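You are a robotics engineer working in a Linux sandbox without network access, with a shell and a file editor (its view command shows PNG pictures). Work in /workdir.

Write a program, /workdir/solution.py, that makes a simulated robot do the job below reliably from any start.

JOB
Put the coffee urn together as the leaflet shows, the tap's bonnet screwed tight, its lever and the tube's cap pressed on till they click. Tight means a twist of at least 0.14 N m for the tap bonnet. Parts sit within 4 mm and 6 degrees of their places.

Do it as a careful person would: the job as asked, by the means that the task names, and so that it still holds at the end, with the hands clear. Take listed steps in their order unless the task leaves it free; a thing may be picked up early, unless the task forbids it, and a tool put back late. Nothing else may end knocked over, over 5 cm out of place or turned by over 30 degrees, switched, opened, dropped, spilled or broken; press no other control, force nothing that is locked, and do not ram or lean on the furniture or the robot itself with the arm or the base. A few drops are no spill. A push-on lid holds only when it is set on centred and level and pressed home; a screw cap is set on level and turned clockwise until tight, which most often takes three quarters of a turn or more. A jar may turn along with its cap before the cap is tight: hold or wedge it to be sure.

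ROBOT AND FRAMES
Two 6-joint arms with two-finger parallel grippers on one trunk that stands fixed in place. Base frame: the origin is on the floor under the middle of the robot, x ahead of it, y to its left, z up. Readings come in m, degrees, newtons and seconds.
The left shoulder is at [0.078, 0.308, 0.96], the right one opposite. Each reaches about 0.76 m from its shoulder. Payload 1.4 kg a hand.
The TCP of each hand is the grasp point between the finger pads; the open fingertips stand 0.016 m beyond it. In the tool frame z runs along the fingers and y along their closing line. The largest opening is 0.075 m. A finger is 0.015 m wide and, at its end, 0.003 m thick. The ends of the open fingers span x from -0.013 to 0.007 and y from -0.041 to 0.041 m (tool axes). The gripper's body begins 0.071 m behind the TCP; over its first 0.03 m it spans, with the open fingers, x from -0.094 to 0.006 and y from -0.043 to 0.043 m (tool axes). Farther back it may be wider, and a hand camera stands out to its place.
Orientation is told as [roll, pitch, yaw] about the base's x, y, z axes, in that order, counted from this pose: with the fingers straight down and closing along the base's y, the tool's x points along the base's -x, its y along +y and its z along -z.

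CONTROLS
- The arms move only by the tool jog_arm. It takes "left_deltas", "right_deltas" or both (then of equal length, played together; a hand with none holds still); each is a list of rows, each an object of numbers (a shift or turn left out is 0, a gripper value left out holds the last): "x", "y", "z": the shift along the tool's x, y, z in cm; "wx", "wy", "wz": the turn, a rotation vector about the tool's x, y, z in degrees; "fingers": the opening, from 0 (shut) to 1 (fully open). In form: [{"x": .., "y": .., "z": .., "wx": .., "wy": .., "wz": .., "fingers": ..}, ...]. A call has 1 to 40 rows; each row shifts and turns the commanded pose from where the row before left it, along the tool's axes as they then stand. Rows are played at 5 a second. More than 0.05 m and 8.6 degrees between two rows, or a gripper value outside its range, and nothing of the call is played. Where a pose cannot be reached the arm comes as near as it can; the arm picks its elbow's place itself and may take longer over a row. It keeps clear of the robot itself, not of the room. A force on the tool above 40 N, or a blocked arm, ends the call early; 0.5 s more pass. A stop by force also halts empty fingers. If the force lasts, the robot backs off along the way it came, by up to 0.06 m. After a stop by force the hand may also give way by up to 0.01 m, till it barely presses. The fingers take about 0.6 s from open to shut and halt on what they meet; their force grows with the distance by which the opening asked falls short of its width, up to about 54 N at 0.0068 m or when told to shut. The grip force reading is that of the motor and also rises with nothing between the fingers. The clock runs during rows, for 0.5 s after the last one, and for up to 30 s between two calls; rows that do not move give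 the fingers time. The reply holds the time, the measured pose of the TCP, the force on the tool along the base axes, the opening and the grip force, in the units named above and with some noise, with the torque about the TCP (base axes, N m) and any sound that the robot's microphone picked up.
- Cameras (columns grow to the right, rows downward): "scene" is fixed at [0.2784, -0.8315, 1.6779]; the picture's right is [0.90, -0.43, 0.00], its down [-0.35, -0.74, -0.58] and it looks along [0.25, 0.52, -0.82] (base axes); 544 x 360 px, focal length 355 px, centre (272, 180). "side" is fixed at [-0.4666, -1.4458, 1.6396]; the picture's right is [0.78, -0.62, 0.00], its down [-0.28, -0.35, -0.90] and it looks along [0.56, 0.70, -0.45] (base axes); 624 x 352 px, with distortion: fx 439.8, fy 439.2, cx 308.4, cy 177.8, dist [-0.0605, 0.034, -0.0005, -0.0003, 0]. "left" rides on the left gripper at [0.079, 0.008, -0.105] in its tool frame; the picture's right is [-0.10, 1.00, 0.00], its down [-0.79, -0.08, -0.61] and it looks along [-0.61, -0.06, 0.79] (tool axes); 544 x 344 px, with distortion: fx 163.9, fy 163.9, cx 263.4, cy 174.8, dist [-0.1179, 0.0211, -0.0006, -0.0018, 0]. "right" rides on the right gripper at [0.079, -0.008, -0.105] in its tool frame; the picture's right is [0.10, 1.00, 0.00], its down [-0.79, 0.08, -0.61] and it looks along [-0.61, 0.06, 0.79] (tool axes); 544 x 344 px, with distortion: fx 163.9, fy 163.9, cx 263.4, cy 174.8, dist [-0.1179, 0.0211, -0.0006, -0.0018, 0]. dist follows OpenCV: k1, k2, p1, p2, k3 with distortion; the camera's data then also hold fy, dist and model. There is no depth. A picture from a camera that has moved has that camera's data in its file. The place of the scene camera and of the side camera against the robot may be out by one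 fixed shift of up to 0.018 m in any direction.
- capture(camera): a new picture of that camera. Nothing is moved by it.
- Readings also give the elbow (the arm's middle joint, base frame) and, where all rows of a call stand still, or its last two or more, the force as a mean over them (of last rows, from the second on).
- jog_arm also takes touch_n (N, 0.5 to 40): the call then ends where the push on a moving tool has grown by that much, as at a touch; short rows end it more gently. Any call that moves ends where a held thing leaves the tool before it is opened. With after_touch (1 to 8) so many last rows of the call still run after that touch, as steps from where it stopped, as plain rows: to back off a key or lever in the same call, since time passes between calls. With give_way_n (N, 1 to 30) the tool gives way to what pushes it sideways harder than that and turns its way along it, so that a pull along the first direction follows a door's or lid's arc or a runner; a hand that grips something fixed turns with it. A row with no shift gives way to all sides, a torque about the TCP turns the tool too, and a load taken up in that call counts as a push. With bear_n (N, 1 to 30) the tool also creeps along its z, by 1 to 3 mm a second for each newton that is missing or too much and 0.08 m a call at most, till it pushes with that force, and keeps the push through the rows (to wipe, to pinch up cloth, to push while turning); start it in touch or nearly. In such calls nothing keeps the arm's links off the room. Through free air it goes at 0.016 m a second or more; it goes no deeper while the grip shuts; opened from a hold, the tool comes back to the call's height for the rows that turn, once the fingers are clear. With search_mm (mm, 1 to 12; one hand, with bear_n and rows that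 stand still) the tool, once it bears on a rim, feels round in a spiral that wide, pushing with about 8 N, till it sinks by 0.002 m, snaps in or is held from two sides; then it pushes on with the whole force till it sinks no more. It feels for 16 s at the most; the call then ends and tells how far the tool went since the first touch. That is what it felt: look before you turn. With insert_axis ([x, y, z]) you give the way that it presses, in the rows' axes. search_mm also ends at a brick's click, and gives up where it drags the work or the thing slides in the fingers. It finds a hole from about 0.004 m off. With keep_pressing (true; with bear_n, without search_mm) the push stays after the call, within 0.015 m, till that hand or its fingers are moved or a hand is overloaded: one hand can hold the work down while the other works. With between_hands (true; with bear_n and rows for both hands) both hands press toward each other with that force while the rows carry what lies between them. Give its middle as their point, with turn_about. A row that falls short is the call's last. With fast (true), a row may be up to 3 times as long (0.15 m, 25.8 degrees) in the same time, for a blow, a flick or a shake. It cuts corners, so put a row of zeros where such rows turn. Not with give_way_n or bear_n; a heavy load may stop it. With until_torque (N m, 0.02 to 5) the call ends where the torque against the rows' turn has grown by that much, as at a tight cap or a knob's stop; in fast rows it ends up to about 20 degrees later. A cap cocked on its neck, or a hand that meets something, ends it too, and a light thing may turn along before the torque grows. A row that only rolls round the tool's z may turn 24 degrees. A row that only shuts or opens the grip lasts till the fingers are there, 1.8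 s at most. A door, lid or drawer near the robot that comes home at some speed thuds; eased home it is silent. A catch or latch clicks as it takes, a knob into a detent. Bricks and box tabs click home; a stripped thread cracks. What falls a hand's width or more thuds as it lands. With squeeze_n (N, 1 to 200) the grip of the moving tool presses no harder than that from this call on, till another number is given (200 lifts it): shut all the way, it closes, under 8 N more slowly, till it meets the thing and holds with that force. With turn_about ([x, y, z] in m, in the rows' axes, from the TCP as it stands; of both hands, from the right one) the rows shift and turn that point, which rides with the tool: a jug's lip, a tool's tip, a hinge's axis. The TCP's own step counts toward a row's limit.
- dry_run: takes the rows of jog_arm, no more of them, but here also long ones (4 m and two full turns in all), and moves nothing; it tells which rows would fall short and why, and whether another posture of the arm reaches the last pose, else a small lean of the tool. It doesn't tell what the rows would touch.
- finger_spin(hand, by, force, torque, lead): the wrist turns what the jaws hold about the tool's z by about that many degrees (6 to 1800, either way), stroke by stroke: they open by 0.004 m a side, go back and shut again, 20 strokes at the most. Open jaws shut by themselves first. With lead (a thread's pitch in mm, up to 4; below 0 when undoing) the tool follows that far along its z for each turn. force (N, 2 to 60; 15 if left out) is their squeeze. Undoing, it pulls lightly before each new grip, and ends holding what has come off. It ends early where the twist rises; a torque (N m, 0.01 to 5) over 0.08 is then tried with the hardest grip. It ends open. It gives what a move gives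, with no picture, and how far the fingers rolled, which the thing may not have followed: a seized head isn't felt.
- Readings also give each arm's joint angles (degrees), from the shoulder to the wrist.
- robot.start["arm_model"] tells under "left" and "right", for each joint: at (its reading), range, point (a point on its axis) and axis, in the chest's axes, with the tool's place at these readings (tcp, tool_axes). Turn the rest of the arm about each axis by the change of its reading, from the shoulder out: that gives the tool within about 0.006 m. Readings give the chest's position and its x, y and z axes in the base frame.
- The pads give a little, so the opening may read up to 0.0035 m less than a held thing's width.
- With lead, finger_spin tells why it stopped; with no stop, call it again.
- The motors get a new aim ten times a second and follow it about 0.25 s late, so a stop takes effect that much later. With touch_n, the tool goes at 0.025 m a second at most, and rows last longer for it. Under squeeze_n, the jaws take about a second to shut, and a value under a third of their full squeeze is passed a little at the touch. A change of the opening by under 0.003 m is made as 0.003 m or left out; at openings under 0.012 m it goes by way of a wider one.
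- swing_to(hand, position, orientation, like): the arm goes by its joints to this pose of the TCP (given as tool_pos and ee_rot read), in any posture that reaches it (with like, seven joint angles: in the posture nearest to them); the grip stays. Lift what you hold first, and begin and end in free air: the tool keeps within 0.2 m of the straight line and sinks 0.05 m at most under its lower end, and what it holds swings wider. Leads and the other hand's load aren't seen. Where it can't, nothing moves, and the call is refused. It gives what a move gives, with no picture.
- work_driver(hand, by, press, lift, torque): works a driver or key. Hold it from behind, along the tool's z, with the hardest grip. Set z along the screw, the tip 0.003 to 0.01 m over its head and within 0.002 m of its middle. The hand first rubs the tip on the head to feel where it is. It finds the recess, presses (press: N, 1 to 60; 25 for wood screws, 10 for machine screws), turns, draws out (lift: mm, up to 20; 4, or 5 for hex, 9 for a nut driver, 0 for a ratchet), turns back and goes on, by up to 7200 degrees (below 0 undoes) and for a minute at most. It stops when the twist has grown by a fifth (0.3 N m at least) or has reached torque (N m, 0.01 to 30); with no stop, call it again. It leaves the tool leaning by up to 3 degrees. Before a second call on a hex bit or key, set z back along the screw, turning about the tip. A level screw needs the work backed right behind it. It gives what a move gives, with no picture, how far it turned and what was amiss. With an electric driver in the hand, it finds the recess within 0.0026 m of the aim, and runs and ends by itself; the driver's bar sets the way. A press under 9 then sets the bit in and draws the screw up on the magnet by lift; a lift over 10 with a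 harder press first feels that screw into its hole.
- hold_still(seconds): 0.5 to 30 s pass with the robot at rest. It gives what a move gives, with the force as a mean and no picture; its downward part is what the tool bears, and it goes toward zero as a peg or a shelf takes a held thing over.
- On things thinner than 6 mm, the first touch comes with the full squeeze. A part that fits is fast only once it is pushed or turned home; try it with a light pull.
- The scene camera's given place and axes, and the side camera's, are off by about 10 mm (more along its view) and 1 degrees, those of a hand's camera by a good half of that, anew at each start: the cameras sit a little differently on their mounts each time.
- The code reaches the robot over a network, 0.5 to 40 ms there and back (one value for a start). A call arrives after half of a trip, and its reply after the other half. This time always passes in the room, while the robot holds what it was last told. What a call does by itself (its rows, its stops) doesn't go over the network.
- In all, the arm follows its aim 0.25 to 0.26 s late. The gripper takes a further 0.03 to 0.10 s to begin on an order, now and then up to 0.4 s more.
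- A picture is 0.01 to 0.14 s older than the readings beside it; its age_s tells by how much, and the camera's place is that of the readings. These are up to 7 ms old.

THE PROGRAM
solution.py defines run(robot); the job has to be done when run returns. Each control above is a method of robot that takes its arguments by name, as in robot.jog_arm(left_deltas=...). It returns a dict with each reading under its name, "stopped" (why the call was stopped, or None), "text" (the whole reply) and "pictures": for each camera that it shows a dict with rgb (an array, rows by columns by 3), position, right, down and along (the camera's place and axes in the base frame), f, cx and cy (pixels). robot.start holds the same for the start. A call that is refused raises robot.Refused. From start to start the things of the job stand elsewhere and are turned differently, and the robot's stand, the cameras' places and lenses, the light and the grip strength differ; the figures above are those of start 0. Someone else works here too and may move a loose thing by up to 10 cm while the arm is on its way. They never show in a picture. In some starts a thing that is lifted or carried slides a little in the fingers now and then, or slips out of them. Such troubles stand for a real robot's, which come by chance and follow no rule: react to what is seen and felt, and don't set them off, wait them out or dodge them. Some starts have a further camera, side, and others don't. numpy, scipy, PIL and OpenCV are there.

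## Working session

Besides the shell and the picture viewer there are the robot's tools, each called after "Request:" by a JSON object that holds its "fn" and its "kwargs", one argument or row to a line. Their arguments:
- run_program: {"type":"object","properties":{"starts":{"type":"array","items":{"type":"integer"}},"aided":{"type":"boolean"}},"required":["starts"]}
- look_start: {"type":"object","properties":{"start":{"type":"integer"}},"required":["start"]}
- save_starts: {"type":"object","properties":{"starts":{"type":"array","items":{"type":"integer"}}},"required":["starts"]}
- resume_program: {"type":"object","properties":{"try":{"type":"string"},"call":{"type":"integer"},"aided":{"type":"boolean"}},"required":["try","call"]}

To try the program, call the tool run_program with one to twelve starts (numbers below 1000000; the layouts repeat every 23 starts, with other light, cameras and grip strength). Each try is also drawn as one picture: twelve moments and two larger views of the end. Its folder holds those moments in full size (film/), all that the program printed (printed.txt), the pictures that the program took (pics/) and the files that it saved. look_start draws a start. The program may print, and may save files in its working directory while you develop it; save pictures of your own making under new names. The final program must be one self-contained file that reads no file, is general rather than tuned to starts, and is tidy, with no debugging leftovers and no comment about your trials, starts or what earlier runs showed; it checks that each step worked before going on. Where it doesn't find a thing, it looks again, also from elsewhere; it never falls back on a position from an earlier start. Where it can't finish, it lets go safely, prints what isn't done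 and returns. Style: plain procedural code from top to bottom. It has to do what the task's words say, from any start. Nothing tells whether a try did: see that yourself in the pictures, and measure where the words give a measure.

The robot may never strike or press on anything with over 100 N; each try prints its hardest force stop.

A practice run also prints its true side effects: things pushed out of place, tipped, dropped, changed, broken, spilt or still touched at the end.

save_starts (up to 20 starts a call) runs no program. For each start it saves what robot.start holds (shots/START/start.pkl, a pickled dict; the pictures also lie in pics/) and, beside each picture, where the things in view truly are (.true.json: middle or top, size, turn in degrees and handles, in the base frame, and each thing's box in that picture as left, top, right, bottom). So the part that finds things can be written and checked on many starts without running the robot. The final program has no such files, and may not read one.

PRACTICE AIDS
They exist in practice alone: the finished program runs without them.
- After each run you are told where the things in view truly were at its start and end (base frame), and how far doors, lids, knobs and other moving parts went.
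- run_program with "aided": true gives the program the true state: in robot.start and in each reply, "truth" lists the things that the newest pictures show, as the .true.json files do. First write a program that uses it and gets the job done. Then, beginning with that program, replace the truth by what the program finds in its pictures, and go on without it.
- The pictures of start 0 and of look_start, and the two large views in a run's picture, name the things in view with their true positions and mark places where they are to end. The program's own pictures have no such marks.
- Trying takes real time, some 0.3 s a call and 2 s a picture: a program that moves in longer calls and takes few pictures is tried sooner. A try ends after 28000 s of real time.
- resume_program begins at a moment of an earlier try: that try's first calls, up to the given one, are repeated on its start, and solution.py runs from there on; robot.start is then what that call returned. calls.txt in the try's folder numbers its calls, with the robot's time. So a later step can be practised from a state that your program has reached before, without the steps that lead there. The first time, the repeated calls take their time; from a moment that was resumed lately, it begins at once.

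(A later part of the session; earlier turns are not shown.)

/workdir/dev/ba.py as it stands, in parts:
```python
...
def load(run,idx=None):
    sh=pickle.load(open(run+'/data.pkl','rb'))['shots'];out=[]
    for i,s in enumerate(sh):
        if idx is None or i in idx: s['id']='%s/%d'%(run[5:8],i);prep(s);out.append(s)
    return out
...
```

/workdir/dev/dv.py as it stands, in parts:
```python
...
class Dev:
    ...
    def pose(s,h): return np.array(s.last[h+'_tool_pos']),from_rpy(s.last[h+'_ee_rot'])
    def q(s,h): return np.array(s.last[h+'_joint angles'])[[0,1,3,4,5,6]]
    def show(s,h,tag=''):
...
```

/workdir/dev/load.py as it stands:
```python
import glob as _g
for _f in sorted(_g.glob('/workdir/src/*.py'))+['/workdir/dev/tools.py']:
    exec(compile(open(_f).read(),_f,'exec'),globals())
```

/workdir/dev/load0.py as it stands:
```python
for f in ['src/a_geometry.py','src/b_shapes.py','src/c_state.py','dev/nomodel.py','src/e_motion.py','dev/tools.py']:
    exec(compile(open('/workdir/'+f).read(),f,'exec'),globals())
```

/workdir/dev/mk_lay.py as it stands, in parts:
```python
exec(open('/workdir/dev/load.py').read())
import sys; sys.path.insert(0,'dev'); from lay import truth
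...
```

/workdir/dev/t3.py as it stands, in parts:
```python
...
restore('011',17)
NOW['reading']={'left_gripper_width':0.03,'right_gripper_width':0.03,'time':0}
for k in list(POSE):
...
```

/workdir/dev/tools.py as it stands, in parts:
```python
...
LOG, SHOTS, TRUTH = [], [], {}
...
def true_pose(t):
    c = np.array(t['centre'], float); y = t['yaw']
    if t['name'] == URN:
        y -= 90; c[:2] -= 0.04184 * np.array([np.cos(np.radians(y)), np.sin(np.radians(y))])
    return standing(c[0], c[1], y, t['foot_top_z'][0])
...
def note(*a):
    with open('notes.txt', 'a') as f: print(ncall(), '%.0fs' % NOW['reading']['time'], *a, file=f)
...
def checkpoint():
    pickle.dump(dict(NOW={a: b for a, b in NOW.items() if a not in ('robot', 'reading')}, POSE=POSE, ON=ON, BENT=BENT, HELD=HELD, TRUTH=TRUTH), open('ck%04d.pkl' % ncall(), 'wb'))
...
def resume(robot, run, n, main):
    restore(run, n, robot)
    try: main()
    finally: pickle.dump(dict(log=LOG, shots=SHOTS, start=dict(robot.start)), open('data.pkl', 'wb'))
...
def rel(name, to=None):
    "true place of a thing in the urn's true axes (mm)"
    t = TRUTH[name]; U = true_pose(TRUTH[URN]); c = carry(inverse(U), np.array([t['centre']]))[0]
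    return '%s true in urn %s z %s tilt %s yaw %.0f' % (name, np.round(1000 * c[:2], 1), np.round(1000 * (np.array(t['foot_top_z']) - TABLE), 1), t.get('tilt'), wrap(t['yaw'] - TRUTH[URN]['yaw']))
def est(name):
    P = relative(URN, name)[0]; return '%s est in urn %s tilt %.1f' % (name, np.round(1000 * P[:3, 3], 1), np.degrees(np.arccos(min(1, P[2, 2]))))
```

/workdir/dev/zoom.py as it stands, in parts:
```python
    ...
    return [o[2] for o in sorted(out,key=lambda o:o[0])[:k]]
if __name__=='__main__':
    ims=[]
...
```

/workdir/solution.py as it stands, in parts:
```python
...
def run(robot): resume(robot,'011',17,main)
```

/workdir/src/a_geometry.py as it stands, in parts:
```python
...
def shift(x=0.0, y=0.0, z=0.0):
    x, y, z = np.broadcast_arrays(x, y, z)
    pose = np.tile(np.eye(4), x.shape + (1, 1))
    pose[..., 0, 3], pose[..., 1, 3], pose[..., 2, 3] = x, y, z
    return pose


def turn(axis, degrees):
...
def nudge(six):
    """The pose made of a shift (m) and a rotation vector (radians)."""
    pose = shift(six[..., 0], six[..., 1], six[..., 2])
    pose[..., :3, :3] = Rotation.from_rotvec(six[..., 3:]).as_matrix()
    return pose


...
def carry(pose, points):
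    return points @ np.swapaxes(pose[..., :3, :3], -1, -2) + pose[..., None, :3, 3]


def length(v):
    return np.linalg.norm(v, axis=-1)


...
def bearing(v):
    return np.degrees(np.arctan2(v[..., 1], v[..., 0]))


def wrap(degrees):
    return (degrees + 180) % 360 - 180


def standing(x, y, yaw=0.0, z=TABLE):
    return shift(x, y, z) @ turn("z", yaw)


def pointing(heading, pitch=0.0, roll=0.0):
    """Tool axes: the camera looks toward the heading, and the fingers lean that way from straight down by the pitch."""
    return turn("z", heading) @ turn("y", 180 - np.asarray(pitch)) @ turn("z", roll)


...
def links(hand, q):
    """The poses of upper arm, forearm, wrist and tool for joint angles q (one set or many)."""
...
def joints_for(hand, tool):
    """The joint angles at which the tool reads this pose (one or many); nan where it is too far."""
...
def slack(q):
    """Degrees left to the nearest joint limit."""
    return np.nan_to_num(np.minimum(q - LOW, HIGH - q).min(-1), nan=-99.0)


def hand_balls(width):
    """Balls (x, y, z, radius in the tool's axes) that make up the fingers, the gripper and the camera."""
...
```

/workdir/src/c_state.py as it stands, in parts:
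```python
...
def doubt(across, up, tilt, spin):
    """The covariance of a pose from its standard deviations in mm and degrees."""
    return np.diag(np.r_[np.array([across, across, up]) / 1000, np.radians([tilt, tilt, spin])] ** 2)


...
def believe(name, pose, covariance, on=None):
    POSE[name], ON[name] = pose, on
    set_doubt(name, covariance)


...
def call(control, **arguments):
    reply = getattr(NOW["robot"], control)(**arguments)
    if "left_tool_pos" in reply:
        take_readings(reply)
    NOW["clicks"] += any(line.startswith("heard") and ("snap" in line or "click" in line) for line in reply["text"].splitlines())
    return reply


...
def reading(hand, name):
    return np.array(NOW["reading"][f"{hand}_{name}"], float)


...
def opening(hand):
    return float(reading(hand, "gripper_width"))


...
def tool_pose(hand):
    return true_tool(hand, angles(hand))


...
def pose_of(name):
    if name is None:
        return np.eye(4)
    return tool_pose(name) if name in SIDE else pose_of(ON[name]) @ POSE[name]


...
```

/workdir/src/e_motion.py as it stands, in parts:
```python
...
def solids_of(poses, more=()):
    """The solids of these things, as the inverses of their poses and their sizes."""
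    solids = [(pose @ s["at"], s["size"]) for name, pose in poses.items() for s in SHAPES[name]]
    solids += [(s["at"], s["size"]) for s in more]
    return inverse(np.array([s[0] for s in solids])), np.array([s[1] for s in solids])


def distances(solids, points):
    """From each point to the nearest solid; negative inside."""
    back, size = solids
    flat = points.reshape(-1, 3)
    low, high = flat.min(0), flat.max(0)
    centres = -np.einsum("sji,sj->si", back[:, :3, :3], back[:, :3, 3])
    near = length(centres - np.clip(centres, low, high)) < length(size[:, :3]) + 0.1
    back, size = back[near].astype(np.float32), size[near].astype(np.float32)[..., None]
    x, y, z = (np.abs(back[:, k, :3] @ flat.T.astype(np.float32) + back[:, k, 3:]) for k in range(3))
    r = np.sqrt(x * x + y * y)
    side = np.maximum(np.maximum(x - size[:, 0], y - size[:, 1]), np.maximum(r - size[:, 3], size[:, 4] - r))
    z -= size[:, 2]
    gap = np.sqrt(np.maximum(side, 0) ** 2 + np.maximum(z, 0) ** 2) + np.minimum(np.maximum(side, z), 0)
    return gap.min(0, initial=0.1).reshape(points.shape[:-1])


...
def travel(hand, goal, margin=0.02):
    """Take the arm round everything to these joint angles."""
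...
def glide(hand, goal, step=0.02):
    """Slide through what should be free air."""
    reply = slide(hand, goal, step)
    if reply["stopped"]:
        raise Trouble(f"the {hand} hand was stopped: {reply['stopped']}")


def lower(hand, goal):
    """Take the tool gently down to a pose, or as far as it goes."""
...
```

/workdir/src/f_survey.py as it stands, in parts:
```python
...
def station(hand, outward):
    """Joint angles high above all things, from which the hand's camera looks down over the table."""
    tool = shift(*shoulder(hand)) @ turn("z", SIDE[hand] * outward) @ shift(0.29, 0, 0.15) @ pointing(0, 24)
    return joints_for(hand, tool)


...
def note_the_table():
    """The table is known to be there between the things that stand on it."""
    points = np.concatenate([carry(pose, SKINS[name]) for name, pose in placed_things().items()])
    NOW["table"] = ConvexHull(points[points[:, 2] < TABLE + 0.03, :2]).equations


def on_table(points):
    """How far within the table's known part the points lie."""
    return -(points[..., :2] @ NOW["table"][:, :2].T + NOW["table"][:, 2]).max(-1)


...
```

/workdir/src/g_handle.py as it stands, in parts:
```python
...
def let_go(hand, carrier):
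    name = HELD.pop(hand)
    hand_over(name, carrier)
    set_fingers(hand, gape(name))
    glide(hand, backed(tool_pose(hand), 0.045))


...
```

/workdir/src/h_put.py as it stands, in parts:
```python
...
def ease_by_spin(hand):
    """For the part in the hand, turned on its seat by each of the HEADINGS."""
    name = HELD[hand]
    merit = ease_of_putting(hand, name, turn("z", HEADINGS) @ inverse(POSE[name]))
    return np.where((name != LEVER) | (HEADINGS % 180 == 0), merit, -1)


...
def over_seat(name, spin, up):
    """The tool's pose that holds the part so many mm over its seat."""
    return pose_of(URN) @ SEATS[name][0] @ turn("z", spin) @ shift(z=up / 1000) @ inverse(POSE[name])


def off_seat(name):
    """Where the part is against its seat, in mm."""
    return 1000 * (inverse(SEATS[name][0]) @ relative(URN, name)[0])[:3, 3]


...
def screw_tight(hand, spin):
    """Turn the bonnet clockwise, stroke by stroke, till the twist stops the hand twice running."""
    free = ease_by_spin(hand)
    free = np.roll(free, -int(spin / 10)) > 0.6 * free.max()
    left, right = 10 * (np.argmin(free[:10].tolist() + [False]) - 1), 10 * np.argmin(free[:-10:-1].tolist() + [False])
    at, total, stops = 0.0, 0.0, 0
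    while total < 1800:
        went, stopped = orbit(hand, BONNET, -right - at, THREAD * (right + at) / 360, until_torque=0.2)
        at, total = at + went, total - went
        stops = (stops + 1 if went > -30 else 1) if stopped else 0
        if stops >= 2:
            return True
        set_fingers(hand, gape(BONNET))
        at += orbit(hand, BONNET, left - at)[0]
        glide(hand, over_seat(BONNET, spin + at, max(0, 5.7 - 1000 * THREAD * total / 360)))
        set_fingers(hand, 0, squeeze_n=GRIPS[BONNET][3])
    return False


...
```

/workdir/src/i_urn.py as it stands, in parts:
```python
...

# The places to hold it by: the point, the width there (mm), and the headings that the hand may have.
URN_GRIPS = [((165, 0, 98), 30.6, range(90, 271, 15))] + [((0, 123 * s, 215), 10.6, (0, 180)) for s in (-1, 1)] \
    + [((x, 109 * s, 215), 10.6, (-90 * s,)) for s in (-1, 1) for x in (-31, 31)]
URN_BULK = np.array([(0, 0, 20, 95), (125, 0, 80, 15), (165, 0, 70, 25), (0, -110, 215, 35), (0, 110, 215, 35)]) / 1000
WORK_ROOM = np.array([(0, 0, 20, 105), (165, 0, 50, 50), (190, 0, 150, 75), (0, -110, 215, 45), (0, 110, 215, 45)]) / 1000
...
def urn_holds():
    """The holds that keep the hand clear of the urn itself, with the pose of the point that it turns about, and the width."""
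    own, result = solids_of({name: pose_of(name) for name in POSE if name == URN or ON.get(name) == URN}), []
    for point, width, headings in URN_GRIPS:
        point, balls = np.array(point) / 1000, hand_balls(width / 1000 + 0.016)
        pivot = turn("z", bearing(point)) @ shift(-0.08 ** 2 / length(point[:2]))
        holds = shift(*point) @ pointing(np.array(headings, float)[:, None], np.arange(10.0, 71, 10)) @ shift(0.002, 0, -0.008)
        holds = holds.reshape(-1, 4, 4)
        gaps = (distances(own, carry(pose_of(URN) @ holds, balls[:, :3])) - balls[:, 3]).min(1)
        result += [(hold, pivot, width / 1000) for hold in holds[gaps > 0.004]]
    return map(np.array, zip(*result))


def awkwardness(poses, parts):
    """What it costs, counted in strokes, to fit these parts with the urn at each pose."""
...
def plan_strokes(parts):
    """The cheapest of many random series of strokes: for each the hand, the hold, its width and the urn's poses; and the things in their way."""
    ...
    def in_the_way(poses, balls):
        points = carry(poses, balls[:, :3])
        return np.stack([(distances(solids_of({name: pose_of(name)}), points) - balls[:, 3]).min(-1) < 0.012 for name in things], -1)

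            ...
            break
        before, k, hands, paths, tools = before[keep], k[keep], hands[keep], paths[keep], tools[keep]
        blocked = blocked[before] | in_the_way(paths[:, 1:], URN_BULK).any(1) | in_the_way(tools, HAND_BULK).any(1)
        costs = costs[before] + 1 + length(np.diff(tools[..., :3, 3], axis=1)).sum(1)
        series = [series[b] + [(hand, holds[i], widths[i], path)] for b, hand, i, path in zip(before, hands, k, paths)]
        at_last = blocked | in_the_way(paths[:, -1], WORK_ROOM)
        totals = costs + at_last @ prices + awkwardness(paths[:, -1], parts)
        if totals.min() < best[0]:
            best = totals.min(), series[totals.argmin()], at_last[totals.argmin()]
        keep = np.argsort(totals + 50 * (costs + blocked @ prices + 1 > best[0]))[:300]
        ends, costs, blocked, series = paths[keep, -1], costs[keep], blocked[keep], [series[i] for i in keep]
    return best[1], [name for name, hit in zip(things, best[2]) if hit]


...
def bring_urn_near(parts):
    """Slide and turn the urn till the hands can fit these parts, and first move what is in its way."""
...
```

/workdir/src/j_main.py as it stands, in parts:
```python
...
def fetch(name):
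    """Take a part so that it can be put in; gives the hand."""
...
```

```bash
cd /workdir; ls src dev/layouts.pkl; cat > dev/ks.py <<'E'
# kinematic stand-in: tests the planning only
exec(open('/workdir/dev/load.py').read())
import sys, traceback
LAY=pickle.load(open('/workdir/dev/layouts.pkl','rb'))
class Kin:
    class Refused(Exception): pass
    def __init__(s):
        s.T={h:links(h,station(h,45))[3] for h in SIDE}; s.w={h:0.03 for h in SIDE}; s.t=0; s.start=dict(s.read(),pictures={}); s.turned=0
    def read(s,**k):
        r=dict(time=s.t,text='',stopped=None)
        for h in SIDE:
            T=s.T[h]; e=Rotation.from_matrix((T@turn('y',180))[:3,:3]).as_euler('xyz',degrees=True)
            r.update({h+'_tool_pos':T[:3,3],h+'_ee_rot':e,h+'_gripper_width':s.w[h],h+'_joint angles':np.insert(joints_for(h,T),2,0)})
        r.update(k); return r
    def jog_arm(s,**k):
        for h in SIDE:
            for row in k.get(h+'_deltas',()):
                d=np.array([row.get(a,0) for a in ('x','y','z','wx','wy','wz')],float)
                if length(d[:3])>5 or length(d[3:])>8.6: print('   ROW TOO LONG',d)
                s.T[h]=s.T[h]@nudge(np.r_[d[:3]/100,np.radians(d[3:])]); s.t+=0.2
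                if slack(joints_for(h,s.T[h]))<-1: print('   OUT OF REACH',h,joints_for(h,s.T[h])); raise RuntimeError
                if 'fingers' in row: s.w[h]=row['fingers']*OPEN or NOW['w']
        s.t+=0.5
        if 'until_torque' in k:
            s.turned+=sum(length(np.array([r.get(a,0) for a in('wx','wy','wz')])) for h in SIDE for r in k.get(h+'_deltas',())); EV.append('.')
            if s.turned>1080: return s.read(stopped='torque')
        return s.read(text='heard: snap' if 'bear_n' in k else '')
EV=[]
def look(hand,*first,**k): return {n:True for n in first}
def check_table(*a,**k): pass
def check_hold(hand): pass
_approach=approach
def approach(hand,name,hold,width):
    NOW['w']=width-0.016; _approach(hand,name,hold,width)
    EV.append('%s:%s%.0f'%(hand[0].upper(),name.split()[-1][:4],np.degrees(np.arccos(-(pose_of(name)@hold)[2,2]))))
_haul=haul
def haul(hand,hold,width,path):
    _haul(hand,hold,width,path); EV.append('(%s %.2f %.2f %.0f)'%('tap' if width>.02 else 'handle',*POSE[URN][:2,3],bearing(POSE[URN][:,0]))); TR.append(path)
_set_down=set_down
def set_down(hand,spot): _set_down(hand,spot); EV.append('(down %.2f %.2f)'%tuple(spot[:2,3]))
_orbit=orbit
def orbit(hand,name,degrees,drop=0.0,**k):
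    went,st=_orbit(hand,name,degrees,drop,**k)
    return (-5 if st else went),st
TR=[]
def setup(s,jit=0):
    robot=Kin(); begin(robot); EV.clear(); TR.clear()
    R=np.random.default_rng(s); G=standing(*R.normal(0,0.015*jit,2),R.normal(0,2*jit),0)
    for n,p in LAY[s%23].items(): believe(n,G@p,doubt(.5,.2,.1,.5))
    for n,p in ON_BOARD.items(): believe(n,p,doubt(.5,.2,.1,.5),BOARD)
    note_the_table(); return robot
def survey(): pass
_begin=begin
if __name__=='__main__':
  for s in eval(sys.argv[1]):
    begin=_begin; robot=setup(s,s>=23); t0=time.time(); begin=lambda r:None
    try: run(robot); res='ok'
    except Exception as e: res='FAIL %r'%e; (traceback.print_exc(limit=-3) if not isinstance(e,Trouble) else 0)
    print(s,res,'%.0fs sim %.0fs cpu'%(robot.t,time.time()-t0),' '.join(EV).replace('. ','.'),flush=True)
E
export OMP_NUM_THREADS=1 OPENBLAS_NUM_THREADS=1; (timeout 550 python3 dev/ks.py "range(0,23,2)" > /tmp/k0.txt 2>&1 &) ; timeout 550 python3 dev/ks.py "range(1,23,2)" > /tmp/k1.txt 2>&1; sleep 20; cat /tmp/k0.txt /tmp/k1.txt
```

```text
dev/layouts.pkl

src:
a_geometry.py
b_shapes.py
c_state.py
d_vision.py
d_vision2.py
e_motion.py
f_survey.py
g_handle.py
h_put.py
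i_urn.py
j_main.py
Traceback (most recent call last):
  File "/workdir/src/j_main.py", line 17, in fetch
    bring_urn_near([part for part in SEATS if ON[part] != URN])
    ~~~~~~~~~~~~~~^^^^^^^^^^^^^^^^^^^^^^^^^^^^^^^^^^^^^^^^^^^^^
  File "/workdir/src/i_urn.py", line 106, in bring_urn_near
    strokes, in_the_way = plan_strokes(parts)
                          ~~~~~~~~~~~~^^^^^^^
  File "/workdir/src/i_urn.py", line 49, in plan_strokes
    holds, pivots, widths = urn_holds()
    ^^^^^^^^^^^^^^^^^^^^^
ValueError: not enough values to unpack (expected 3, got 0)
0 FAIL ValueError('not enough values to unpack (expected 3, got 0)') 313s sim 7s cpu R:plun55 L:spri50 L:bonn35 (down 0.58 0.00) R:bonn35 .............L:leve50 R:tube70 R:cap45 R:stem60
2 FAIL Trouble('the tube cap cannot be taken so that it goes in') 307s sim 7s cpu L:plun30 L:spri35 L:bonn30 ....................L:leve45 R:tube80 L:cap5 (down 0.40 0.00) R:cap10 (down 0.40 -0.02) R:cap10 (down 0.40 -0.02)
4 FAIL Trouble('the tap plunger cannot be taken so that it goes in') 0s sim 1s cpu 
6 FAIL Trouble('the tube cap cannot be taken so that it goes in') 353s sim 6s cpu L:plun50 L:spri50 L:bonn45 ......................................L:leve55 R:tube70 R:cap0 (down 0.40 -0.02) R:cap0 (down 0.40 -0.02) R:cap0 (down 0.40 -0.02)
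Traceback (most recent call last):
  File "/workdir/src/j_main.py", line 17, in fetch
    bring_urn_near([part for part in SEATS if ON[part] != URN])
    ~~~~~~~~~~~~~~^^^^^^^^^^^^^^^^^^^^^^^^^^^^^^^^^^^^^^^^^^^^^
  File "/workdir/src/i_urn.py", line 106, in bring_urn_near
    strokes, in_the_way = plan_strokes(parts)
                          ~~~~~~~~~~~~^^^^^^^
  File "/workdir/src/i_urn.py", line 49, in plan_strokes
    holds, pivots, widths = urn_holds()
    ^^^^^^^^^^^^^^^^^^^^^
ValueError: not enough values to unpack (expected 3, got 0)
8 FAIL ValueError('not enough values to unpack (expected 3, got 0)') 262s sim 4s cpu L:plun35 L:spri35 L:bonn45 ..............L:leve30 L:tube55 L:cap35 L:stem60
Traceback (most recent call last):
  File "/workdir/src/j_main.py", line 17, in fetch
    bring_urn_near([part for part in SEATS if ON[part] != URN])
    ~~~~~~~~~~~~~~^^^^^^^^^^^^^^^^^^^^^^^^^^^^^^^^^^^^^^^^^^^^^
  File "/workdir/src/i_urn.py", line 106, in bring_urn_near
    strokes, in_the_way = plan_strokes(parts)
                          ~~~~~~~~~~~~^^^^^^^
  File "/workdir/src/i_urn.py", line 49, in plan_strokes
    holds, pivots, widths = urn_holds()
    ^^^^^^^^^^^^^^^^^^^^^
ValueError: not enough values to unpack (expected 3, got 0)
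10 FAIL ValueError('not enough values to unpack (expected 3, got 0)') 374s sim 7s cpu R:plun45 L:spri45 L:bonn45 ......................................L:leve50 R:tube70 R:cap45 R:stem60
Traceback (most recent call last):
  File "/workdir/src/j_main.py", line 17, in fetch
    bring_urn_near([part for part in SEATS if ON[part] != URN])
    ~~~~~~~~~~~~~~^^^^^^^^^^^^^^^^^^^^^^^^^^^^^^^^^^^^^^^^^^^^^
  File "/workdir/src/i_urn.py", line 106, in bring_urn_near
    strokes, in_the_way = plan_strokes(parts)
                          ~~~~~~~~~~~~^^^^^^^
  File "/workdir/src/i_urn.py", line 49, in plan_strokes
    holds, pivots, widths = urn_holds()
    ^^^^^^^^^^^^^^^^^^^^^
ValueError: not enough values to unpack (expected 3, got 0)
12 FAIL ValueError('not enough values to unpack (expected 3, got 0)') 239s sim 5s cpu L:plun45 L:spri40 L:bonn40 ........................L:leve50
14 FAIL Trouble('the tap plunger cannot be taken so that it goes in') 51s sim 1s cpu L:plun15 (down 0.40 -0.08) R:plun0 (down 0.40 -0.08) R:plun0 (down 0.40 -0.08)
Traceback (most recent call last):
  File "/workdir/src/j_main.py", line 17, in fetch
    bring_urn_near([part for part in SEATS if ON[part] != URN])
    ~~~~~~~~~~~~~~^^^^^^^^^^^^^^^^^^^^^^^^^^^^^^^^^^^^^^^^^^^^^
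  File "/workdir/src/i_urn.py", line 106, in bring_urn_near
    strokes, in_the_way = plan_strokes(parts)
                          ~~~~~~~~~~~~^^^^^^^
  File "/workdir/src/i_urn.py", line 49, in plan_strokes
    holds, pivots, widths = urn_holds()
    ^^^^^^^^^^^^^^^^^^^^^
ValueError: not enough values to unpack (expected 3, got 0)
16 FAIL ValueError('not enough values to unpack (expected 3, got 0)') 270s sim 7s cpu L:plun35 L:spri35 R:bonn30 ..........L:leve50 R:tube65 R:cap40 R:stem60
18 FAIL Trouble('the spreader plate cannot be taken so that it goes in') 358s sim 8s cpu L:plun30 L:spri30 L:bonn30 ..........L:leve45 R:tube65 R:cap45 R:stem60 R:bask30 (down 0.44 -0.04) L:bask60 R:plat20 (down 0.44 -0.06) R:plat20 (down 0.44 -0.06) R:plat20 (down 0.44 -0.06)
Traceback (most recent call last):
  File "/workdir/src/j_main.py", line 17, in fetch
    bring_urn_near([part for part in SEATS if ON[part] != URN])
    ~~~~~~~~~~~~~~^^^^^^^^^^^^^^^^^^^^^^^^^^^^^^^^^^^^^^^^^^^^^
  File "/workdir/src/i_urn.py", line 106, in bring_urn_near
    strokes, in_the_way = plan_strokes(parts)
                          ~~~~~~~~~~~~^^^^^^^
  File "/workdir/src/i_urn.py", line 49, in plan_strokes
    holds, pivots, widths = urn_holds()
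    ^^^^^^^^^^^^^^^^^^^^^
ValueError: not enough values to unpack (expected 3, got 0)
20 FAIL ValueError('not enough values to unpack (expected 3, got 0)') 277s sim 5s cpu R:plun55 R:spri50 R:bonn45 ........................L:leve40 (down 0.38 0.00) R:leve45
22 FAIL Trouble('the spreader plate cannot be taken so that it goes in') 342s sim 8s cpu L:plun35 L:spri35 R:bonn30 ..........L:leve50 R:tube65 R:cap40 R:stem55 R:bask60 R:plat10 (down 0.50 -0.30) R:plat0 (down 0.50 -0.30) R:plat0 (down 0.50 -0.30)
Traceback (most recent call last):
  File "/workdir/src/j_main.py", line 17, in fetch
    bring_urn_near([part for part in SEATS if ON[part] != URN])
    ~~~~~~~~~~~~~~^^^^^^^^^^^^^^^^^^^^^^^^^^^^^^^^^^^^^^^^^^^^^
  File "/workdir/src/i_urn.py", line 106, in bring_urn_near
    strokes, in_the_way = plan_strokes(parts)
                          ~~~~~~~~~~~~^^^^^^^
  File "/workdir/src/i_urn.py", line 49, in plan_strokes
    holds, pivots, widths = urn_holds()
    ^^^^^^^^^^^^^^^^^^^^^
ValueError: not enough values to unpack (expected 3, got 0)
1 FAIL ValueError('not enough values to unpack (expected 3, got 0)') 331s sim 5s cpu L:plun50 L:spri50 L:bonn45 ......................................L:leve45 L:tube70 L:cap45
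Traceback (most recent call last):
  File "/workdir/src/j_main.py", line 17, in fetch
    bring_urn_near([part for part in SEATS if ON[part] != URN])
    ~~~~~~~~~~~~~~^^^^^^^^^^^^^^^^^^^^^^^^^^^^^^^^^^^^^^^^^^^^^
  File "/workdir/src/i_urn.py", line 106, in bring_urn_near
    strokes, in_the_way = plan_strokes(parts)
                          ~~~~~~~~~~~~^^^^^^^
  File "/workdir/src/i_urn.py", line 49, in plan_strokes
    holds, pivots, widths = urn_holds()
    ^^^^^^^^^^^^^^^^^^^^^
ValueError: not enough values to unpack (expected 3, got 0)
3 FAIL ValueError('not enough values to unpack (expected 3, got 0)') 275s sim 7s cpu L:plun30 L:spri35 R:bonn40 ............L:leve50 R:tube70 R:cap45 R:stem60
Traceback (most recent call last):
  File "/workdir/src/j_main.py", line 17, in fetch
    bring_urn_near([part for part in SEATS if ON[part] != URN])
    ~~~~~~~~~~~~~~^^^^^^^^^^^^^^^^^^^^^^^^^^^^^^^^^^^^^^^^^^^^^
  File "/workdir/src/i_urn.py", line 106, in bring_urn_near
    strokes, in_the_way = plan_strokes(parts)
                          ~~~~~~~~~~~~^^^^^^^
  File "/workdir/src/i_urn.py", line 49, in plan_strokes
    holds, pivots, widths = urn_holds()
    ^^^^^^^^^^^^^^^^^^^^^
ValueError: not enough values to unpack (expected 3, got 0)
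5 FAIL ValueError('not enough values to unpack (expected 3, got 0)') 267s sim 4s cpu L:plun40 L:spri40 L:bonn45 ....................L:leve45 L:tube60 L:cap40
Traceback (most recent call last):
  File "/workdir/src/j_main.py", line 17, in fetch
    bring_urn_near([part for part in SEATS if ON[part] != URN])
    ~~~~~~~~~~~~~~^^^^^^^^^^^^^^^^^^^^^^^^^^^^^^^^^^^^^^^^^^^^^
  File "/workdir/src/i_urn.py", line 106, in bring_urn_near
    strokes, in_the_way = plan_strokes(parts)
                          ~~~~~~~~~~~~^^^^^^^
  File "/workdir/src/i_urn.py", line 49, in plan_strokes
    holds, pivots, widths = urn_holds()
    ^^^^^^^^^^^^^^^^^^^^^
ValueError: not enough values to unpack (expected 3, got 0)
7 FAIL ValueError('not enough values to unpack (expected 3, got 0)') 280s sim 7s cpu L:plun30 L:spri35 L:bonn30 ...........L:leve50 R:tube65 R:cap45 L:stem60
Traceback (most recent call last):
  File "/workdir/src/j_main.py", line 17, in fetch
    bring_urn_near([part for part in SEATS if ON[part] != URN])
    ~~~~~~~~~~~~~~^^^^^^^^^^^^^^^^^^^^^^^^^^^^^^^^^^^^^^^^^^^^^
  File "/workdir/src/i_urn.py", line 106, in bring_urn_near
    strokes, in_the_way = plan_strokes(parts)
                          ~~~~~~~~~~~~^^^^^^^
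  File "/workdir/src/i_urn.py", line 49, in plan_strokes
    holds, pivots, widths = urn_holds()
    ^^^^^^^^^^^^^^^^^^^^^
ValueError: not enough values to unpack (expected 3, got 0)
9 FAIL ValueError('not enough values to unpack (expected 3, got 0)') 246s sim 5s cpu L:plun65 L:spri55 R:bonn45 ..............L:leve0 (down 0.38 0.00) R:leve35
Traceback (most recent call last):
  File "/workdir/src/j_main.py", line 17, in fetch
    bring_urn_near([part for part in SEATS if ON[part] != URN])
    ~~~~~~~~~~~~~~^^^^^^^^^^^^^^^^^^^^^^^^^^^^^^^^^^^^^^^^^^^^^
  File "/workdir/src/i_urn.py", line 106, in bring_urn_near
    strokes, in_the_way = plan_strokes(parts)
                          ~~~~~~~~~~~~^^^^^^^
  File "/workdir/src/i_urn.py", line 49, in plan_strokes
    holds, pivots, widths = urn_holds()
    ^^^^^^^^^^^^^^^^^^^^^
ValueError: not enough values to unpack (expected 3, got 0)
11 FAIL ValueError('not enough values to unpack (expected 3, got 0)') 279s sim 7s cpu R:plun55 L:spri45 R:bonn40 ..........L:leve50 R:tube70 R:cap45 R:stem60
13 FAIL Trouble('the tap spring cannot be taken so that it goes in') 70s sim 1s cpu L:plun70 L:spri0 (down 0.38 0.60) L:spri35 (down 0.38 0.60) L:spri35 (down 0.38 0.60)
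15 FAIL Trouble('the tap plunger cannot be taken so that it goes in') 0s sim 2s cpu 
17 FAIL Trouble('the tap plunger cannot be taken so that it goes in') 0s sim 2s cpu 
Traceback (most recent call last):
  File "/workdir/src/g_handle.py", line 154, in set_aside
    taking = ease_of_taking(hand, name, pose_of(name), all_holds(name))
                                                       ~~~~~~~~~^^^^^^
  File "/workdir/src/g_handle.py", line 19, in all_holds
    return grip(name, HEADINGS[None, :], PITCHES[:, None])
  File "/workdir/src/g_handle.py", line 13, in grip
    height, _, beyond, _ = GRIPS[name]
                           ~~~~~^^^^^^
KeyError: 'tap parts board'
19 FAIL KeyError('tap parts board') 0s sim 3s cpu 
21 FAIL Trouble('there is no way to move the urn lid') 326s sim 7s cpu L:plun35 L:spri35 L:bonn45 .............L:leve40 R:tube60 R:cap35 R:stem50 R:bask55 R:plat45
```

```bash
cd /workdir; cat > dev/t5.py <<'E'
__name__='x'
exec(open('/workdir/dev/ks.py').read())
setup(18)
own=solids_of({URN:np.eye(4)})
for point,width,headings in URN_GRIPS[:5]:
    point, balls = np.array(point) / 1000, hand_balls(width / 1000 + 0.016)
    holds = shift(*point) @ pointing(np.array(headings, float)[:, None], np.arange(0.0, 71, 10)) @ shift(0.002, 0, -0.008)
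    print(point,list(headings)); print(np.round(1000*(distances(own, carry(holds, balls[:, :3])) - balls[:, 3]).min(-1)))
print(awkwardness(pose_of(URN)[None],list(SEATS)), on_table(np.array([[.55,-.05],[.5,0],[.45,0]])))
for n in SEATS: print(n, awkwardness(pose_of(URN)[None],[n]))
E
python3 dev/t5.py
```

```text
[0.165 0.    0.098] [90, 105, 120, 135, 150, 165, 180, 195, 210, 225, 240, 255, 270]
[[ -3.  -3.  -4.  -4.  -4.  -4.  -3.  -2.]
 [ -2.  -2.  -2.  -1.  -2.  -3.  -3.  -3.]
 [  3.   2.   2.   2.   2.   2.   2.   1.]
 [ -7.   1.   7.   7.   7.   7.   7.   6.]
 [-17.  -5.   8.   8.   8.   8.   8.   8.]
 [-16.  -3.   8.   8.   8.   8.   8.   8.]
 [-16.   1.   8.   8.   8.   8.   8.   8.]
 [-16.  -3.   8.   8.   8.   8.   8.   8.]
 [-17.  -5.   8.   8.   8.   8.   8.   8.]
 [ -7.   1.   7.   7.   7.   7.   7.   6.]
 [  3.   2.   2.   2.   2.   2.   2.   1.]
 [ -2.  -2.  -2.  -1.  -2.  -3.  -3.  -3.]
 [ -3.  -3.  -4.  -4.  -4.  -4.  -3.  -2.]]
[ 0.    -0.123  0.215] [0, 180]
[[-1. -1. -1.  1.  1.  1.  1. -3.]
 [-1. -1. -1.  1.  1.  1.  1. -3.]]
[0.    0.123 0.215] [0, 180]
[[ -1.  -1.  -1.   1.   1.   1.   1.  -3.]
 [ -1.  -1.  -1.   1.   1.   1.  -5. -10.]]
[-0.031 -0.109  0.215] [90]
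[[-6. -7. -2. -1. -3. -4. -6. -8.]]
[ 0.031 -0.109  0.215] [90]
[[-6. -7. -2. -1. -3. -4. -6. -8.]]
[26.491] [0.1881 0.1369 0.0869]
tap plunger [0.]
tap spring [0.]
tap bonnet [0.]
tap lever [0.]
sight tube [0.]
tube cap [0.005]
pump stem [6.3446]
coffee basket [8.1721]
spreader plate [10.3196]
urn lid [1.6496]
```

```bash
cd /workdir; python3 - <<'E'
p='src/e_motion.py'; s=open(p).read()
s=s.replace('''def distances(solids, points):
    """From each point to the nearest solid; negative inside."""''','''def distances(solids, points, most=0.1):
    """From each point to the nearest solid; negative inside."""''').replace("< length(size[:, :3]) + 0.1","< length(size[:, :3]) + most").replace("gap.min(0, initial=0.1)","gap.min(0, initial=most)")
open(p,'w').write(s)
p='src/i_urn.py'; s=open(p).read()
a=s.index('# The places to hold it by'); b=s.index('URN_BULK =')
s=s[:a]+'''# The places to hold it by: where, the width there (m), the hand's headings and its pitches.
URN_GRIPS = [(TAP @ shift(z=0.098), 0.0306, range(135, 226, 15), range(20, 71, 10))] + [
    (shift(0, 0.123 * side, 0.215) @ turn("x", -side * lean), 0.0106, (0, 180), range(-20, 61, 20)) for side in (-1, 1) for lean in (20, 45, 70)]
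'''+s[b:]
a=s.index('    for point, width, headings in URN_GRIPS'); b=s.index('        gaps =')
s=s[:a]+'''    for place, width, headings, pitches in URN_GRIPS:
        balls, pivot = hand_balls(width + 0.016), turn("z", bearing(place[:2, 3])) @ shift(-0.08 ** 2 / length(place[:2, 3]))
        holds = place @ pointing(*np.reshape(np.meshgrid(headings, pitches), (2, -1))) @ shift(0.002, 0, -0.008)
'''+s[b:]
s=s.replace("(hold, pivot, width / 1000)","(hold, pivot, width)").replace("pose_of(name)}), points)","pose_of(name)}), points, 0.15)")
s=s.replace("            best = totals.min(), series","            best = totals.min(), series")
open(p,'w').write(s)
E
cat > dev/t5.py <<'E'
__name__='x'
exec(open('/workdir/dev/ks.py').read())
for s in range(23):
    setup(s); t0=time.time()
    st,w=plan_strokes(list(SEATS))
    if s==0: print(len(list(urn_holds())[0]))
    print(s,'%.1fs'%(time.time()-t0),'awk %.1f'%awkwardness(pose_of(URN)[None],list(SEATS))[0],[(h[0],'tap' if wd>.02 else 'bar','%.2f %.2f %.0f'%(*p[-1][:2,3],bearing(p[-1][:,0]))) for h,_,wd,p in st],w,'%.1f'%awkwardness(st[-1][3][-1:],list(SEATS))[0] if st else '')
E
python3 dev/t5.py
```

```text
101
0 2.6s awk 90.7 [('l', 'tap', '0.53 -0.10 169')] ['pump stem'] 0.3
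1 1.9s awk 147.1 [('r', 'bar', '0.56 -0.01 88')] [] 1.2
2 2.8s awk 41.7 [('l', 'tap', '0.50 0.01 -148')] ['tube cap'] 0.0
3 2.9s awk 71.9 [('r', 'tap', '0.54 -0.02 -175')] [] 0.0
4 1.4s awk 281.6 [('r', 'bar', '0.57 0.03 -48'), ('l', 'bar', '0.52 0.07 -109'), ('r', 'tap', '0.49 0.07 -148')] ['tube cap', 'coffee basket'] 0.2
5 1.9s awk 55.2 [('l', 'bar', '0.49 0.08 83')] ['pump stem'] 0.5
6 2.0s awk 153.3 [('l', 'tap', '0.66 0.04 113'), ('l', 'bar', '0.55 -0.01 103')] [] 0.1
7 3.1s awk 52.9 [('l', 'tap', '0.54 -0.01 -172')] [] 0.0
8 2.2s awk 16.5 [('r', 'bar', '0.52 0.01 113')] [] 0.0
9 2.7s awk 167.7 [('r', 'tap', '0.54 -0.01 -169')] [] 0.0
10 2.7s awk 64.4 [('r', 'tap', '0.48 -0.13 176')] ['tube cap'] 0.0
11 3.0s awk 94.8 [('r', 'tap', '0.54 -0.07 160')] ['tap bonnet'] 0.0
12 2.7s awk 202.7 [('r', 'tap', '0.57 0.04 -161'), ('l', 'tap', '0.52 0.01 -156')] ['pump stem'] 0.0
13 1.4s awk 172.9 [('l', 'bar', '0.53 0.46 121')] [] 0.0
14 1.9s awk 616.9 [('l', 'bar', '0.67 0.19 -111'), ('l', 'tap', '0.52 0.02 -153')] ['tap bonnet', 'tube cap'] 0.0
15 1.6s awk 689.8 [('l', 'bar', '0.60 -0.03 47'), ('l', 'bar', '0.59 -0.09 114'), ('l', 'tap', '0.55 -0.05 122')] ['tap bonnet', 'tube cap'] 0.0
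16 3.1s awk 46.6 [('r', 'tap', '0.54 -0.02 161')] [] 0.0
17 1.6s awk 566.5 [('l', 'bar', '0.60 -0.02 34'), ('l', 'bar', '0.54 -0.05 81')] ['urn lid'] 0.3
18 2.8s awk 26.5 [('r', 'tap', '0.50 0.04 -176')] [] 0.0
19 2.0s awk 419.2 [('r', 'bar', '0.57 -0.05 93')] ['pump stem'] 0.4
20 2.3s awk 280.0 [('r', 'tap', '0.57 -0.03 -167')] [] 0.7
21 3.0s awk 8.6 [('l', 'tap', '0.53 -0.07 167')] [] 0.0
22 2.8s awk 25.6 [('r', 'tap', '0.54 -0.06 173')] [] 0.0
```

```bash
cd /workdir; cat > dev/ks.sh <<'E'
#!/bin/bash
export OMP_NUM_THREADS=1 OPENBLAS_NUM_THREADS=1
cd /workdir
timeout 560 python3 dev/ks.py "range($1,$2,2)" > /tmp/k0.txt 2>&1 &
timeout 560 python3 dev/ks.py "range($1+1,$2,2)" > /tmp/k1.txt 2>&1
wait; cat /tmp/k0.txt /tmp/k1.txt
E
chmod +x dev/ks.sh; dev/ks.sh 0 23
```

```text
0 ok 366s sim 12s cpu R:stem25 (down 0.48 -0.42) R:urn70 (tap 0.53 -0.10 150) L:plun30 L:spri35 L:bonn30 .........L:leve50 R:tube50 R:cap30 R:stem35 R:bask45 R:plat35 L:lid60
2 ok 407s sim 12s cpu L:cap25 (down 0.54 0.26) R:urn50 (tap 0.48 0.00 -169) L:plun30 L:spri35 L:bonn25 ............L:leve30 R:tube50 L:cap45 R:stem30 R:bask45 R:plat35 L:lid40
4 FAIL Trouble('there is no way to move the coffee basket') 19s sim 3s cpu R:cap20 (down 0.52 -0.20)
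6 ok 374s sim 6s cpu L:urn57 (handle 0.55 -0.01 76) L:plun30 L:spri35 L:bonn40 ...............L:leve35 L:tube55 L:cap40 R:stem45 R:bask50 R:plat40 L:lid50
8 ok 364s sim 7s cpu L:urn80 (handle 0.52 0.02 115) L:plun30 L:spri35 L:bonn30 ...............L:leve30 L:tube50 L:cap45 R:stem40 R:bask50 R:plat40 L:lid45
10 ok 382s sim 11s cpu R:cap5 (down 0.40 -0.40) R:urn40 (tap 0.49 -0.13 177) L:plun30 L:spri35 L:bonn20 ............L:leve50 R:tube60 R:cap30 R:stem45 R:bask45 R:plat30 L:lid55
12 ok 429s sim 14s cpu R:stem80 (down 0.66 -0.38) L:urn60 (tap 0.64 0.08 -137) R:urn70 (tap 0.54 -0.00 -143) L:plun30 L:spri35 L:bonn30 ..............L:leve50 R:tube60 R:cap40 R:stem45 R:bask50 R:plat40 L:lid55
14 ok 421s sim 16s cpu R:stem30 (down 0.58 -0.44) R:urn71 (handle 0.65 0.16 -90) R:urn60 (tap 0.59 -0.06 -118) R:urn20 (tap 0.53 -0.05 179) L:plun30 L:spri35 R:bonn30 .........L:leve50 R:tube55 R:cap40 R:stem35 R:bask45 R:plat40 L:lid55
16 ok 372s sim 9s cpu R:urn60 (tap 0.54 -0.02 160) L:plun30 L:spri35 R:bonn45 ...........L:leve50 R:tube50 R:cap30 R:stem45 R:bask50 R:plat40 L:lid50
18 ok 369s sim 9s cpu R:urn50 (tap 0.51 0.04 -174) L:plun30 L:spri35 L:bonn30 .........L:leve50 R:tube55 R:cap45 R:stem45 R:bask50 L:plat40 L:lid45
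20 ok 369s sim 8s cpu R:urn50 (tap 0.53 -0.07 -164) L:plun30 L:spri35 R:bonn30 .........L:leve50 R:tube50 R:cap40 R:stem35 R:bask45 R:plat35 L:lid55
22 FAIL Trouble('there is no way to move the urn lid') 337s sim 9s cpu L:urn60 (tap 0.53 -0.07 -179) L:plun30 L:spri35 R:bonn30 .........L:leve50 R:tube50 R:cap30 R:stem35 R:bask45 R:plat35
1 ok 381s sim 9s cpu L:urn48 (handle 0.60 -0.02 93) R:urn71 (handle 0.57 -0.02 93) L:plun30 L:spri35 L:bonn45 .............L:leve35 L:tube55 L:cap40 R:stem45 R:bask50 R:plat45 L:lid55
3 ok 366s sim 9s cpu R:urn50 (tap 0.55 -0.02 -173) L:plun30 L:spri35 R:bonn30 .........L:leve50 R:tube55 R:cap40 R:stem45 R:bask50 R:plat40 L:lid50
5 ok 404s sim 8s cpu L:stem20 (down 0.46 0.40) R:urn48 (handle 0.47 0.10 71) L:plun30 L:spri30 L:bonn25 ....................L:leve30 L:tube50 L:cap40 L:stem30 R:bask50 R:plat40 L:lid40
7 ok 364s sim 9s cpu R:urn50 (tap 0.53 -0.00 -173) L:plun30 L:spri35 L:bonn30 .........L:leve50 R:tube65 R:cap35 R:stem45 R:bask50 R:plat40 L:lid50
9 ok 378s sim 8s cpu R:urn60 (tap 0.53 -0.01 -166) L:plun30 L:spri30 R:bonn35 .........L:leve50 R:tube55 R:cap30 L:stem45 R:bask45 R:plat40 L:lid50
11 FAIL Trouble('there is no way to move the urn lid') 360s sim 12s cpu R:bonn30 (down 0.52 -0.34) R:urn70 (tap 0.53 -0.07 164) L:plun30 L:spri30 R:bonn30 ..........L:leve50 R:tube50 R:cap30 R:stem35 R:bask45 R:plat35
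13 FAIL Trouble('there is no way to move the spreader plate') 315s sim 5s cpu L:urn28 (handle 0.51 0.46 116) L:plun20 L:spri35 L:bonn30 ...............L:leve10 L:tube40 L:cap30 L:stem30 L:bask35
15 ok 449s sim 12s cpu R:bonn40 (down 0.50 -0.40) R:cap25 (down 0.56 -0.28) L:urn57 (handle 0.61 -0.06 55) R:urn57 (handle 0.53 -0.10 112) L:plun30 L:spri30 R:bonn45 ...............L:leve50 L:tube60 R:cap25 R:stem30 R:bask45 R:plat35 L:lid55
17 ok 397s sim 10s cpu R:cap15 (down 0.52 -0.38) L:urn69 (handle 0.60 -0.07 47) L:urn48 (handle 0.53 -0.06 82) L:plun30 L:spri35 L:bonn45 .............L:leve35 R:tube55 R:cap35 R:stem35 R:bask45 R:plat35 L:lid50
19 ok 435s sim 10s cpu R:stem25 (down 0.50 -0.30) R:urn71 (handle 0.56 -0.05 93) L:plun30 L:spri35 L:bonn35 .............................L:leve30 L:tube55 R:cap35 R:stem45 R:bask55 R:plat40 L:lid55
21 ok 359s sim 9s cpu R:urn60 (tap 0.53 -0.08 165) L:plun30 L:spri35 L:bonn30 ............L:leve40 R:tube50 R:cap40 R:stem30 R:bask45 R:plat35 L:lid55
```

```bash
cd /workdir; cat >> dev/tools.py <<'E'

# ---- step notes
def both(name):
    return (est(name) + ' | ' + rel(name)[len(name) + 1:]) if name in TRUTH and URN in TRUTH and name in POSE else (est(name) if name in POSE and URN in POSE else name)
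def state(hand):
    r = NOW['reading']; heard = [l for l in r['text'].split('\n') if l.startswith('heard')]
    return 'F %s w %.1f %s %s' % (r.get(hand + '_ft_force'), 1000 * opening(hand), (r.get('stopped') or '')[:50], heard or '')
def wrap_note(fname, after):
    f = globals()[fname]
    def g(*a, **k):
        held = dict(HELD); r = f(*a, **k); after(held, r, *a, **k); return r
    globals()[fname] = g
def urn_note():
    return 'urn est %s %.0f' % (POSE[URN][:2, 3], bearing(POSE[URN][:, 0])) + (' true %s %.0f tilt %s' % (true_pose(TRUTH[URN])[:2, 3], wrap(TRUTH[URN]['yaw'] - 90), TRUTH[URN].get('tilt')) if URN in TRUTH else '')
if not os.environ.get('KIN'):
    wrap_note('take', lambda held, r, hand, name, hold: note('TAKEN', hand, 'pitch %.0f' % np.degrees(np.arccos(-hold[2, 2])), both(name), state(hand)))
    wrap_note('lower', lambda held, r, hand, goal: note('lowered', 'left %.1f' % (1000 * (tool_pose(hand) - goal)[2, 3]), both(HELD[hand]) if hand in HELD else '', state(hand)))
    wrap_note('let_go', lambda held, r, hand, carrier: note('LET GO', both(held[hand])))
    wrap_note('haul', lambda held, r, hand, hold, width, path: note('HAULED', hand, width, 'planned', path[-1][:2, 3], '%.0f' % bearing(path[-1][:, 0]), urn_note()))
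    wrap_note('press_home', lambda held, r, hand: note('pressed', r, both(HELD[hand]), state(hand)))
    wrap_note('orbit', lambda held, r, hand, name, deg, *a, **k: note('orbit %.0f went %.0f' % (deg, r[0]), r[1], both(name), reading(hand, 'torque')) if deg < 0 else None)
    wrap_note('put_in', lambda held, r, hand: checkpoint())
    wrap_note('bring_urn_near', lambda held, r, parts: checkpoint())
    wrap_note('survey', lambda held, r: (note('SURVEY', urn_note(), [n for n in SHAPES if n not in POSE]), checkpoint()))
E
sed -i '1a import os; os.environ["KIN"]="1"' dev/ks.py; head -3 dev/ks.py
cat > solution.py <<'E'
exec(open('/workdir/dev/load.py').read())
def main():
    NOW['clicks']=0; note_the_table()
    bring_urn_near(list(SEATS))
    name=STEM; hand=fetch(name); checkpoint()
    h=HEADINGS[ease_by_spin(hand).argmax()]
    travel(hand,aim(hand,over_seat(name,h,35)))
    for up in (27,22,18): look(hand,name,URN); glide(hand,over_seat(name,h,up)); print(both(name))
    checkpoint()
    for up in (5,-5,-15):
        lower(hand,over_seat(name,h,up)); look(hand,name,URN); print(both(name),state(hand))
        if off_seat(name)[2]>up+3: break
    let_go(hand,URN); look(hand,URN,name); print(both(name)); checkpoint()
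def run(robot): resume(robot,'011',17,main)
E
```

```text
# kinematic stand-in: tests the planning only
import os; os.environ["KIN"]="1"
exec(open('/workdir/dev/load.py').read())
```

Request:
{"fn": "resume_program", "kwargs": {
  "try": "011_start18",
  "call": 17,
  "aided": true
}}

```text
start 18: the program ran to its end; ended at 126 s after 65 calls; force stops 0; side effects: none; picture: runs/024_start18/film.png
truly, at the start (base frame, m): coffee urn middle [0.599, 0.055, 0.87], turned -97.0 degrees; tap plunger middle [0.401, 0.397, 0.789], turned -92.0 degrees; tap spring middle [0.399, 0.342, 0.77], turned -92.0 degrees; sight tube middle [0.394, 0.227, 0.831], turned -92.0 degrees; pump stem middle [0.605, -0.381, 0.835], turned 54.0 degrees; coffee basket middle [0.625, -0.209, 0.775], turned 30.0 degrees; spreader plate middle [0.429, -0.224, 0.748], turned 177.0 degrees; urn lid middle [0.709, 0.364, 0.764], turned 26.0 degrees; tap bonnet middle [0.496, 0.377, 0.749], turned -167.0 degrees; tap lever middle [0.396, 0.284, 0.788], turned -92.0 degrees; tube cap middle [0.391, -0.045, 0.752], turned -22.0 degrees; tap parts board middle [0.397, 0.312, 0.756], turned -92.0 degrees
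truly, at the end (base frame, m): coffee urn middle [0.464, 0.034, 0.87], turned -76.0 degrees; tap plunger middle [0.401, 0.397, 0.789], turned -92.0 degrees; tap spring middle [0.399, 0.342, 0.77], turned -92.0 degrees; sight tube middle [0.394, 0.227, 0.831], turned -92.0 degrees; pump stem middle [0.505, 0.045, 0.885], turned 99.0 degrees; coffee basket middle [0.625, -0.209, 0.775], turned 30.0 degrees; spreader plate middle [0.429, -0.224, 0.748], turned 177.0 degrees; urn lid middle [0.709, 0.364, 0.764], turned 26.0 degrees; tap bonnet middle [0.496, 0.377, 0.749], turned -167.0 degrees; tap lever middle [0.396, 0.284, 0.788], turned -92.0 degrees; tube cap middle [0.391, -0.045, 0.752], turned -22.0 degrees; tap parts board middle [0.397, 0.312, 0.756], turned -92.0 degrees
pump stem est in urn [ 0.3  1.  80. ] tilt 0.4 | true in urn [-0.4  0.2] z [ 80. 270.] tilt 1 yaw 175
pump stem est in urn [-0.7 -0.2 73.3] tilt 0.1 | true in urn [-1.8 -1.5] z [ 71. 262.] tilt 1 yaw 175
pump stem est in urn [ 0.6 -0.3 70.7] tilt 0.1 | true in urn [-0.6 -0.8] z [ 69. 260.] tilt 1 yaw 175
pump stem est in urn [ 0.8 -0.8 59.3] tilt 0.2 | true in urn [-0.8 -1.7] z [ 58. 249.] tilt 1 yaw 175 F [1.1, 1.3, 0.6] w 9.0  
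pump stem est in urn [-1.9 -0.9 51.2] tilt 0.5 | true in urn [-1.8 -1.5] z [ 50. 241.] tilt 1 yaw 175 F [-2.3, -1.8, -1.2] w 9.0 stopped in row 2 (right hand): the force on the to 
pump stem est in urn [-1.8 -0.8 51.1] tilt 0.5 | true in urn [-0.6 -0.8] z [ 50. 240.] tilt 0 yaw 175
```

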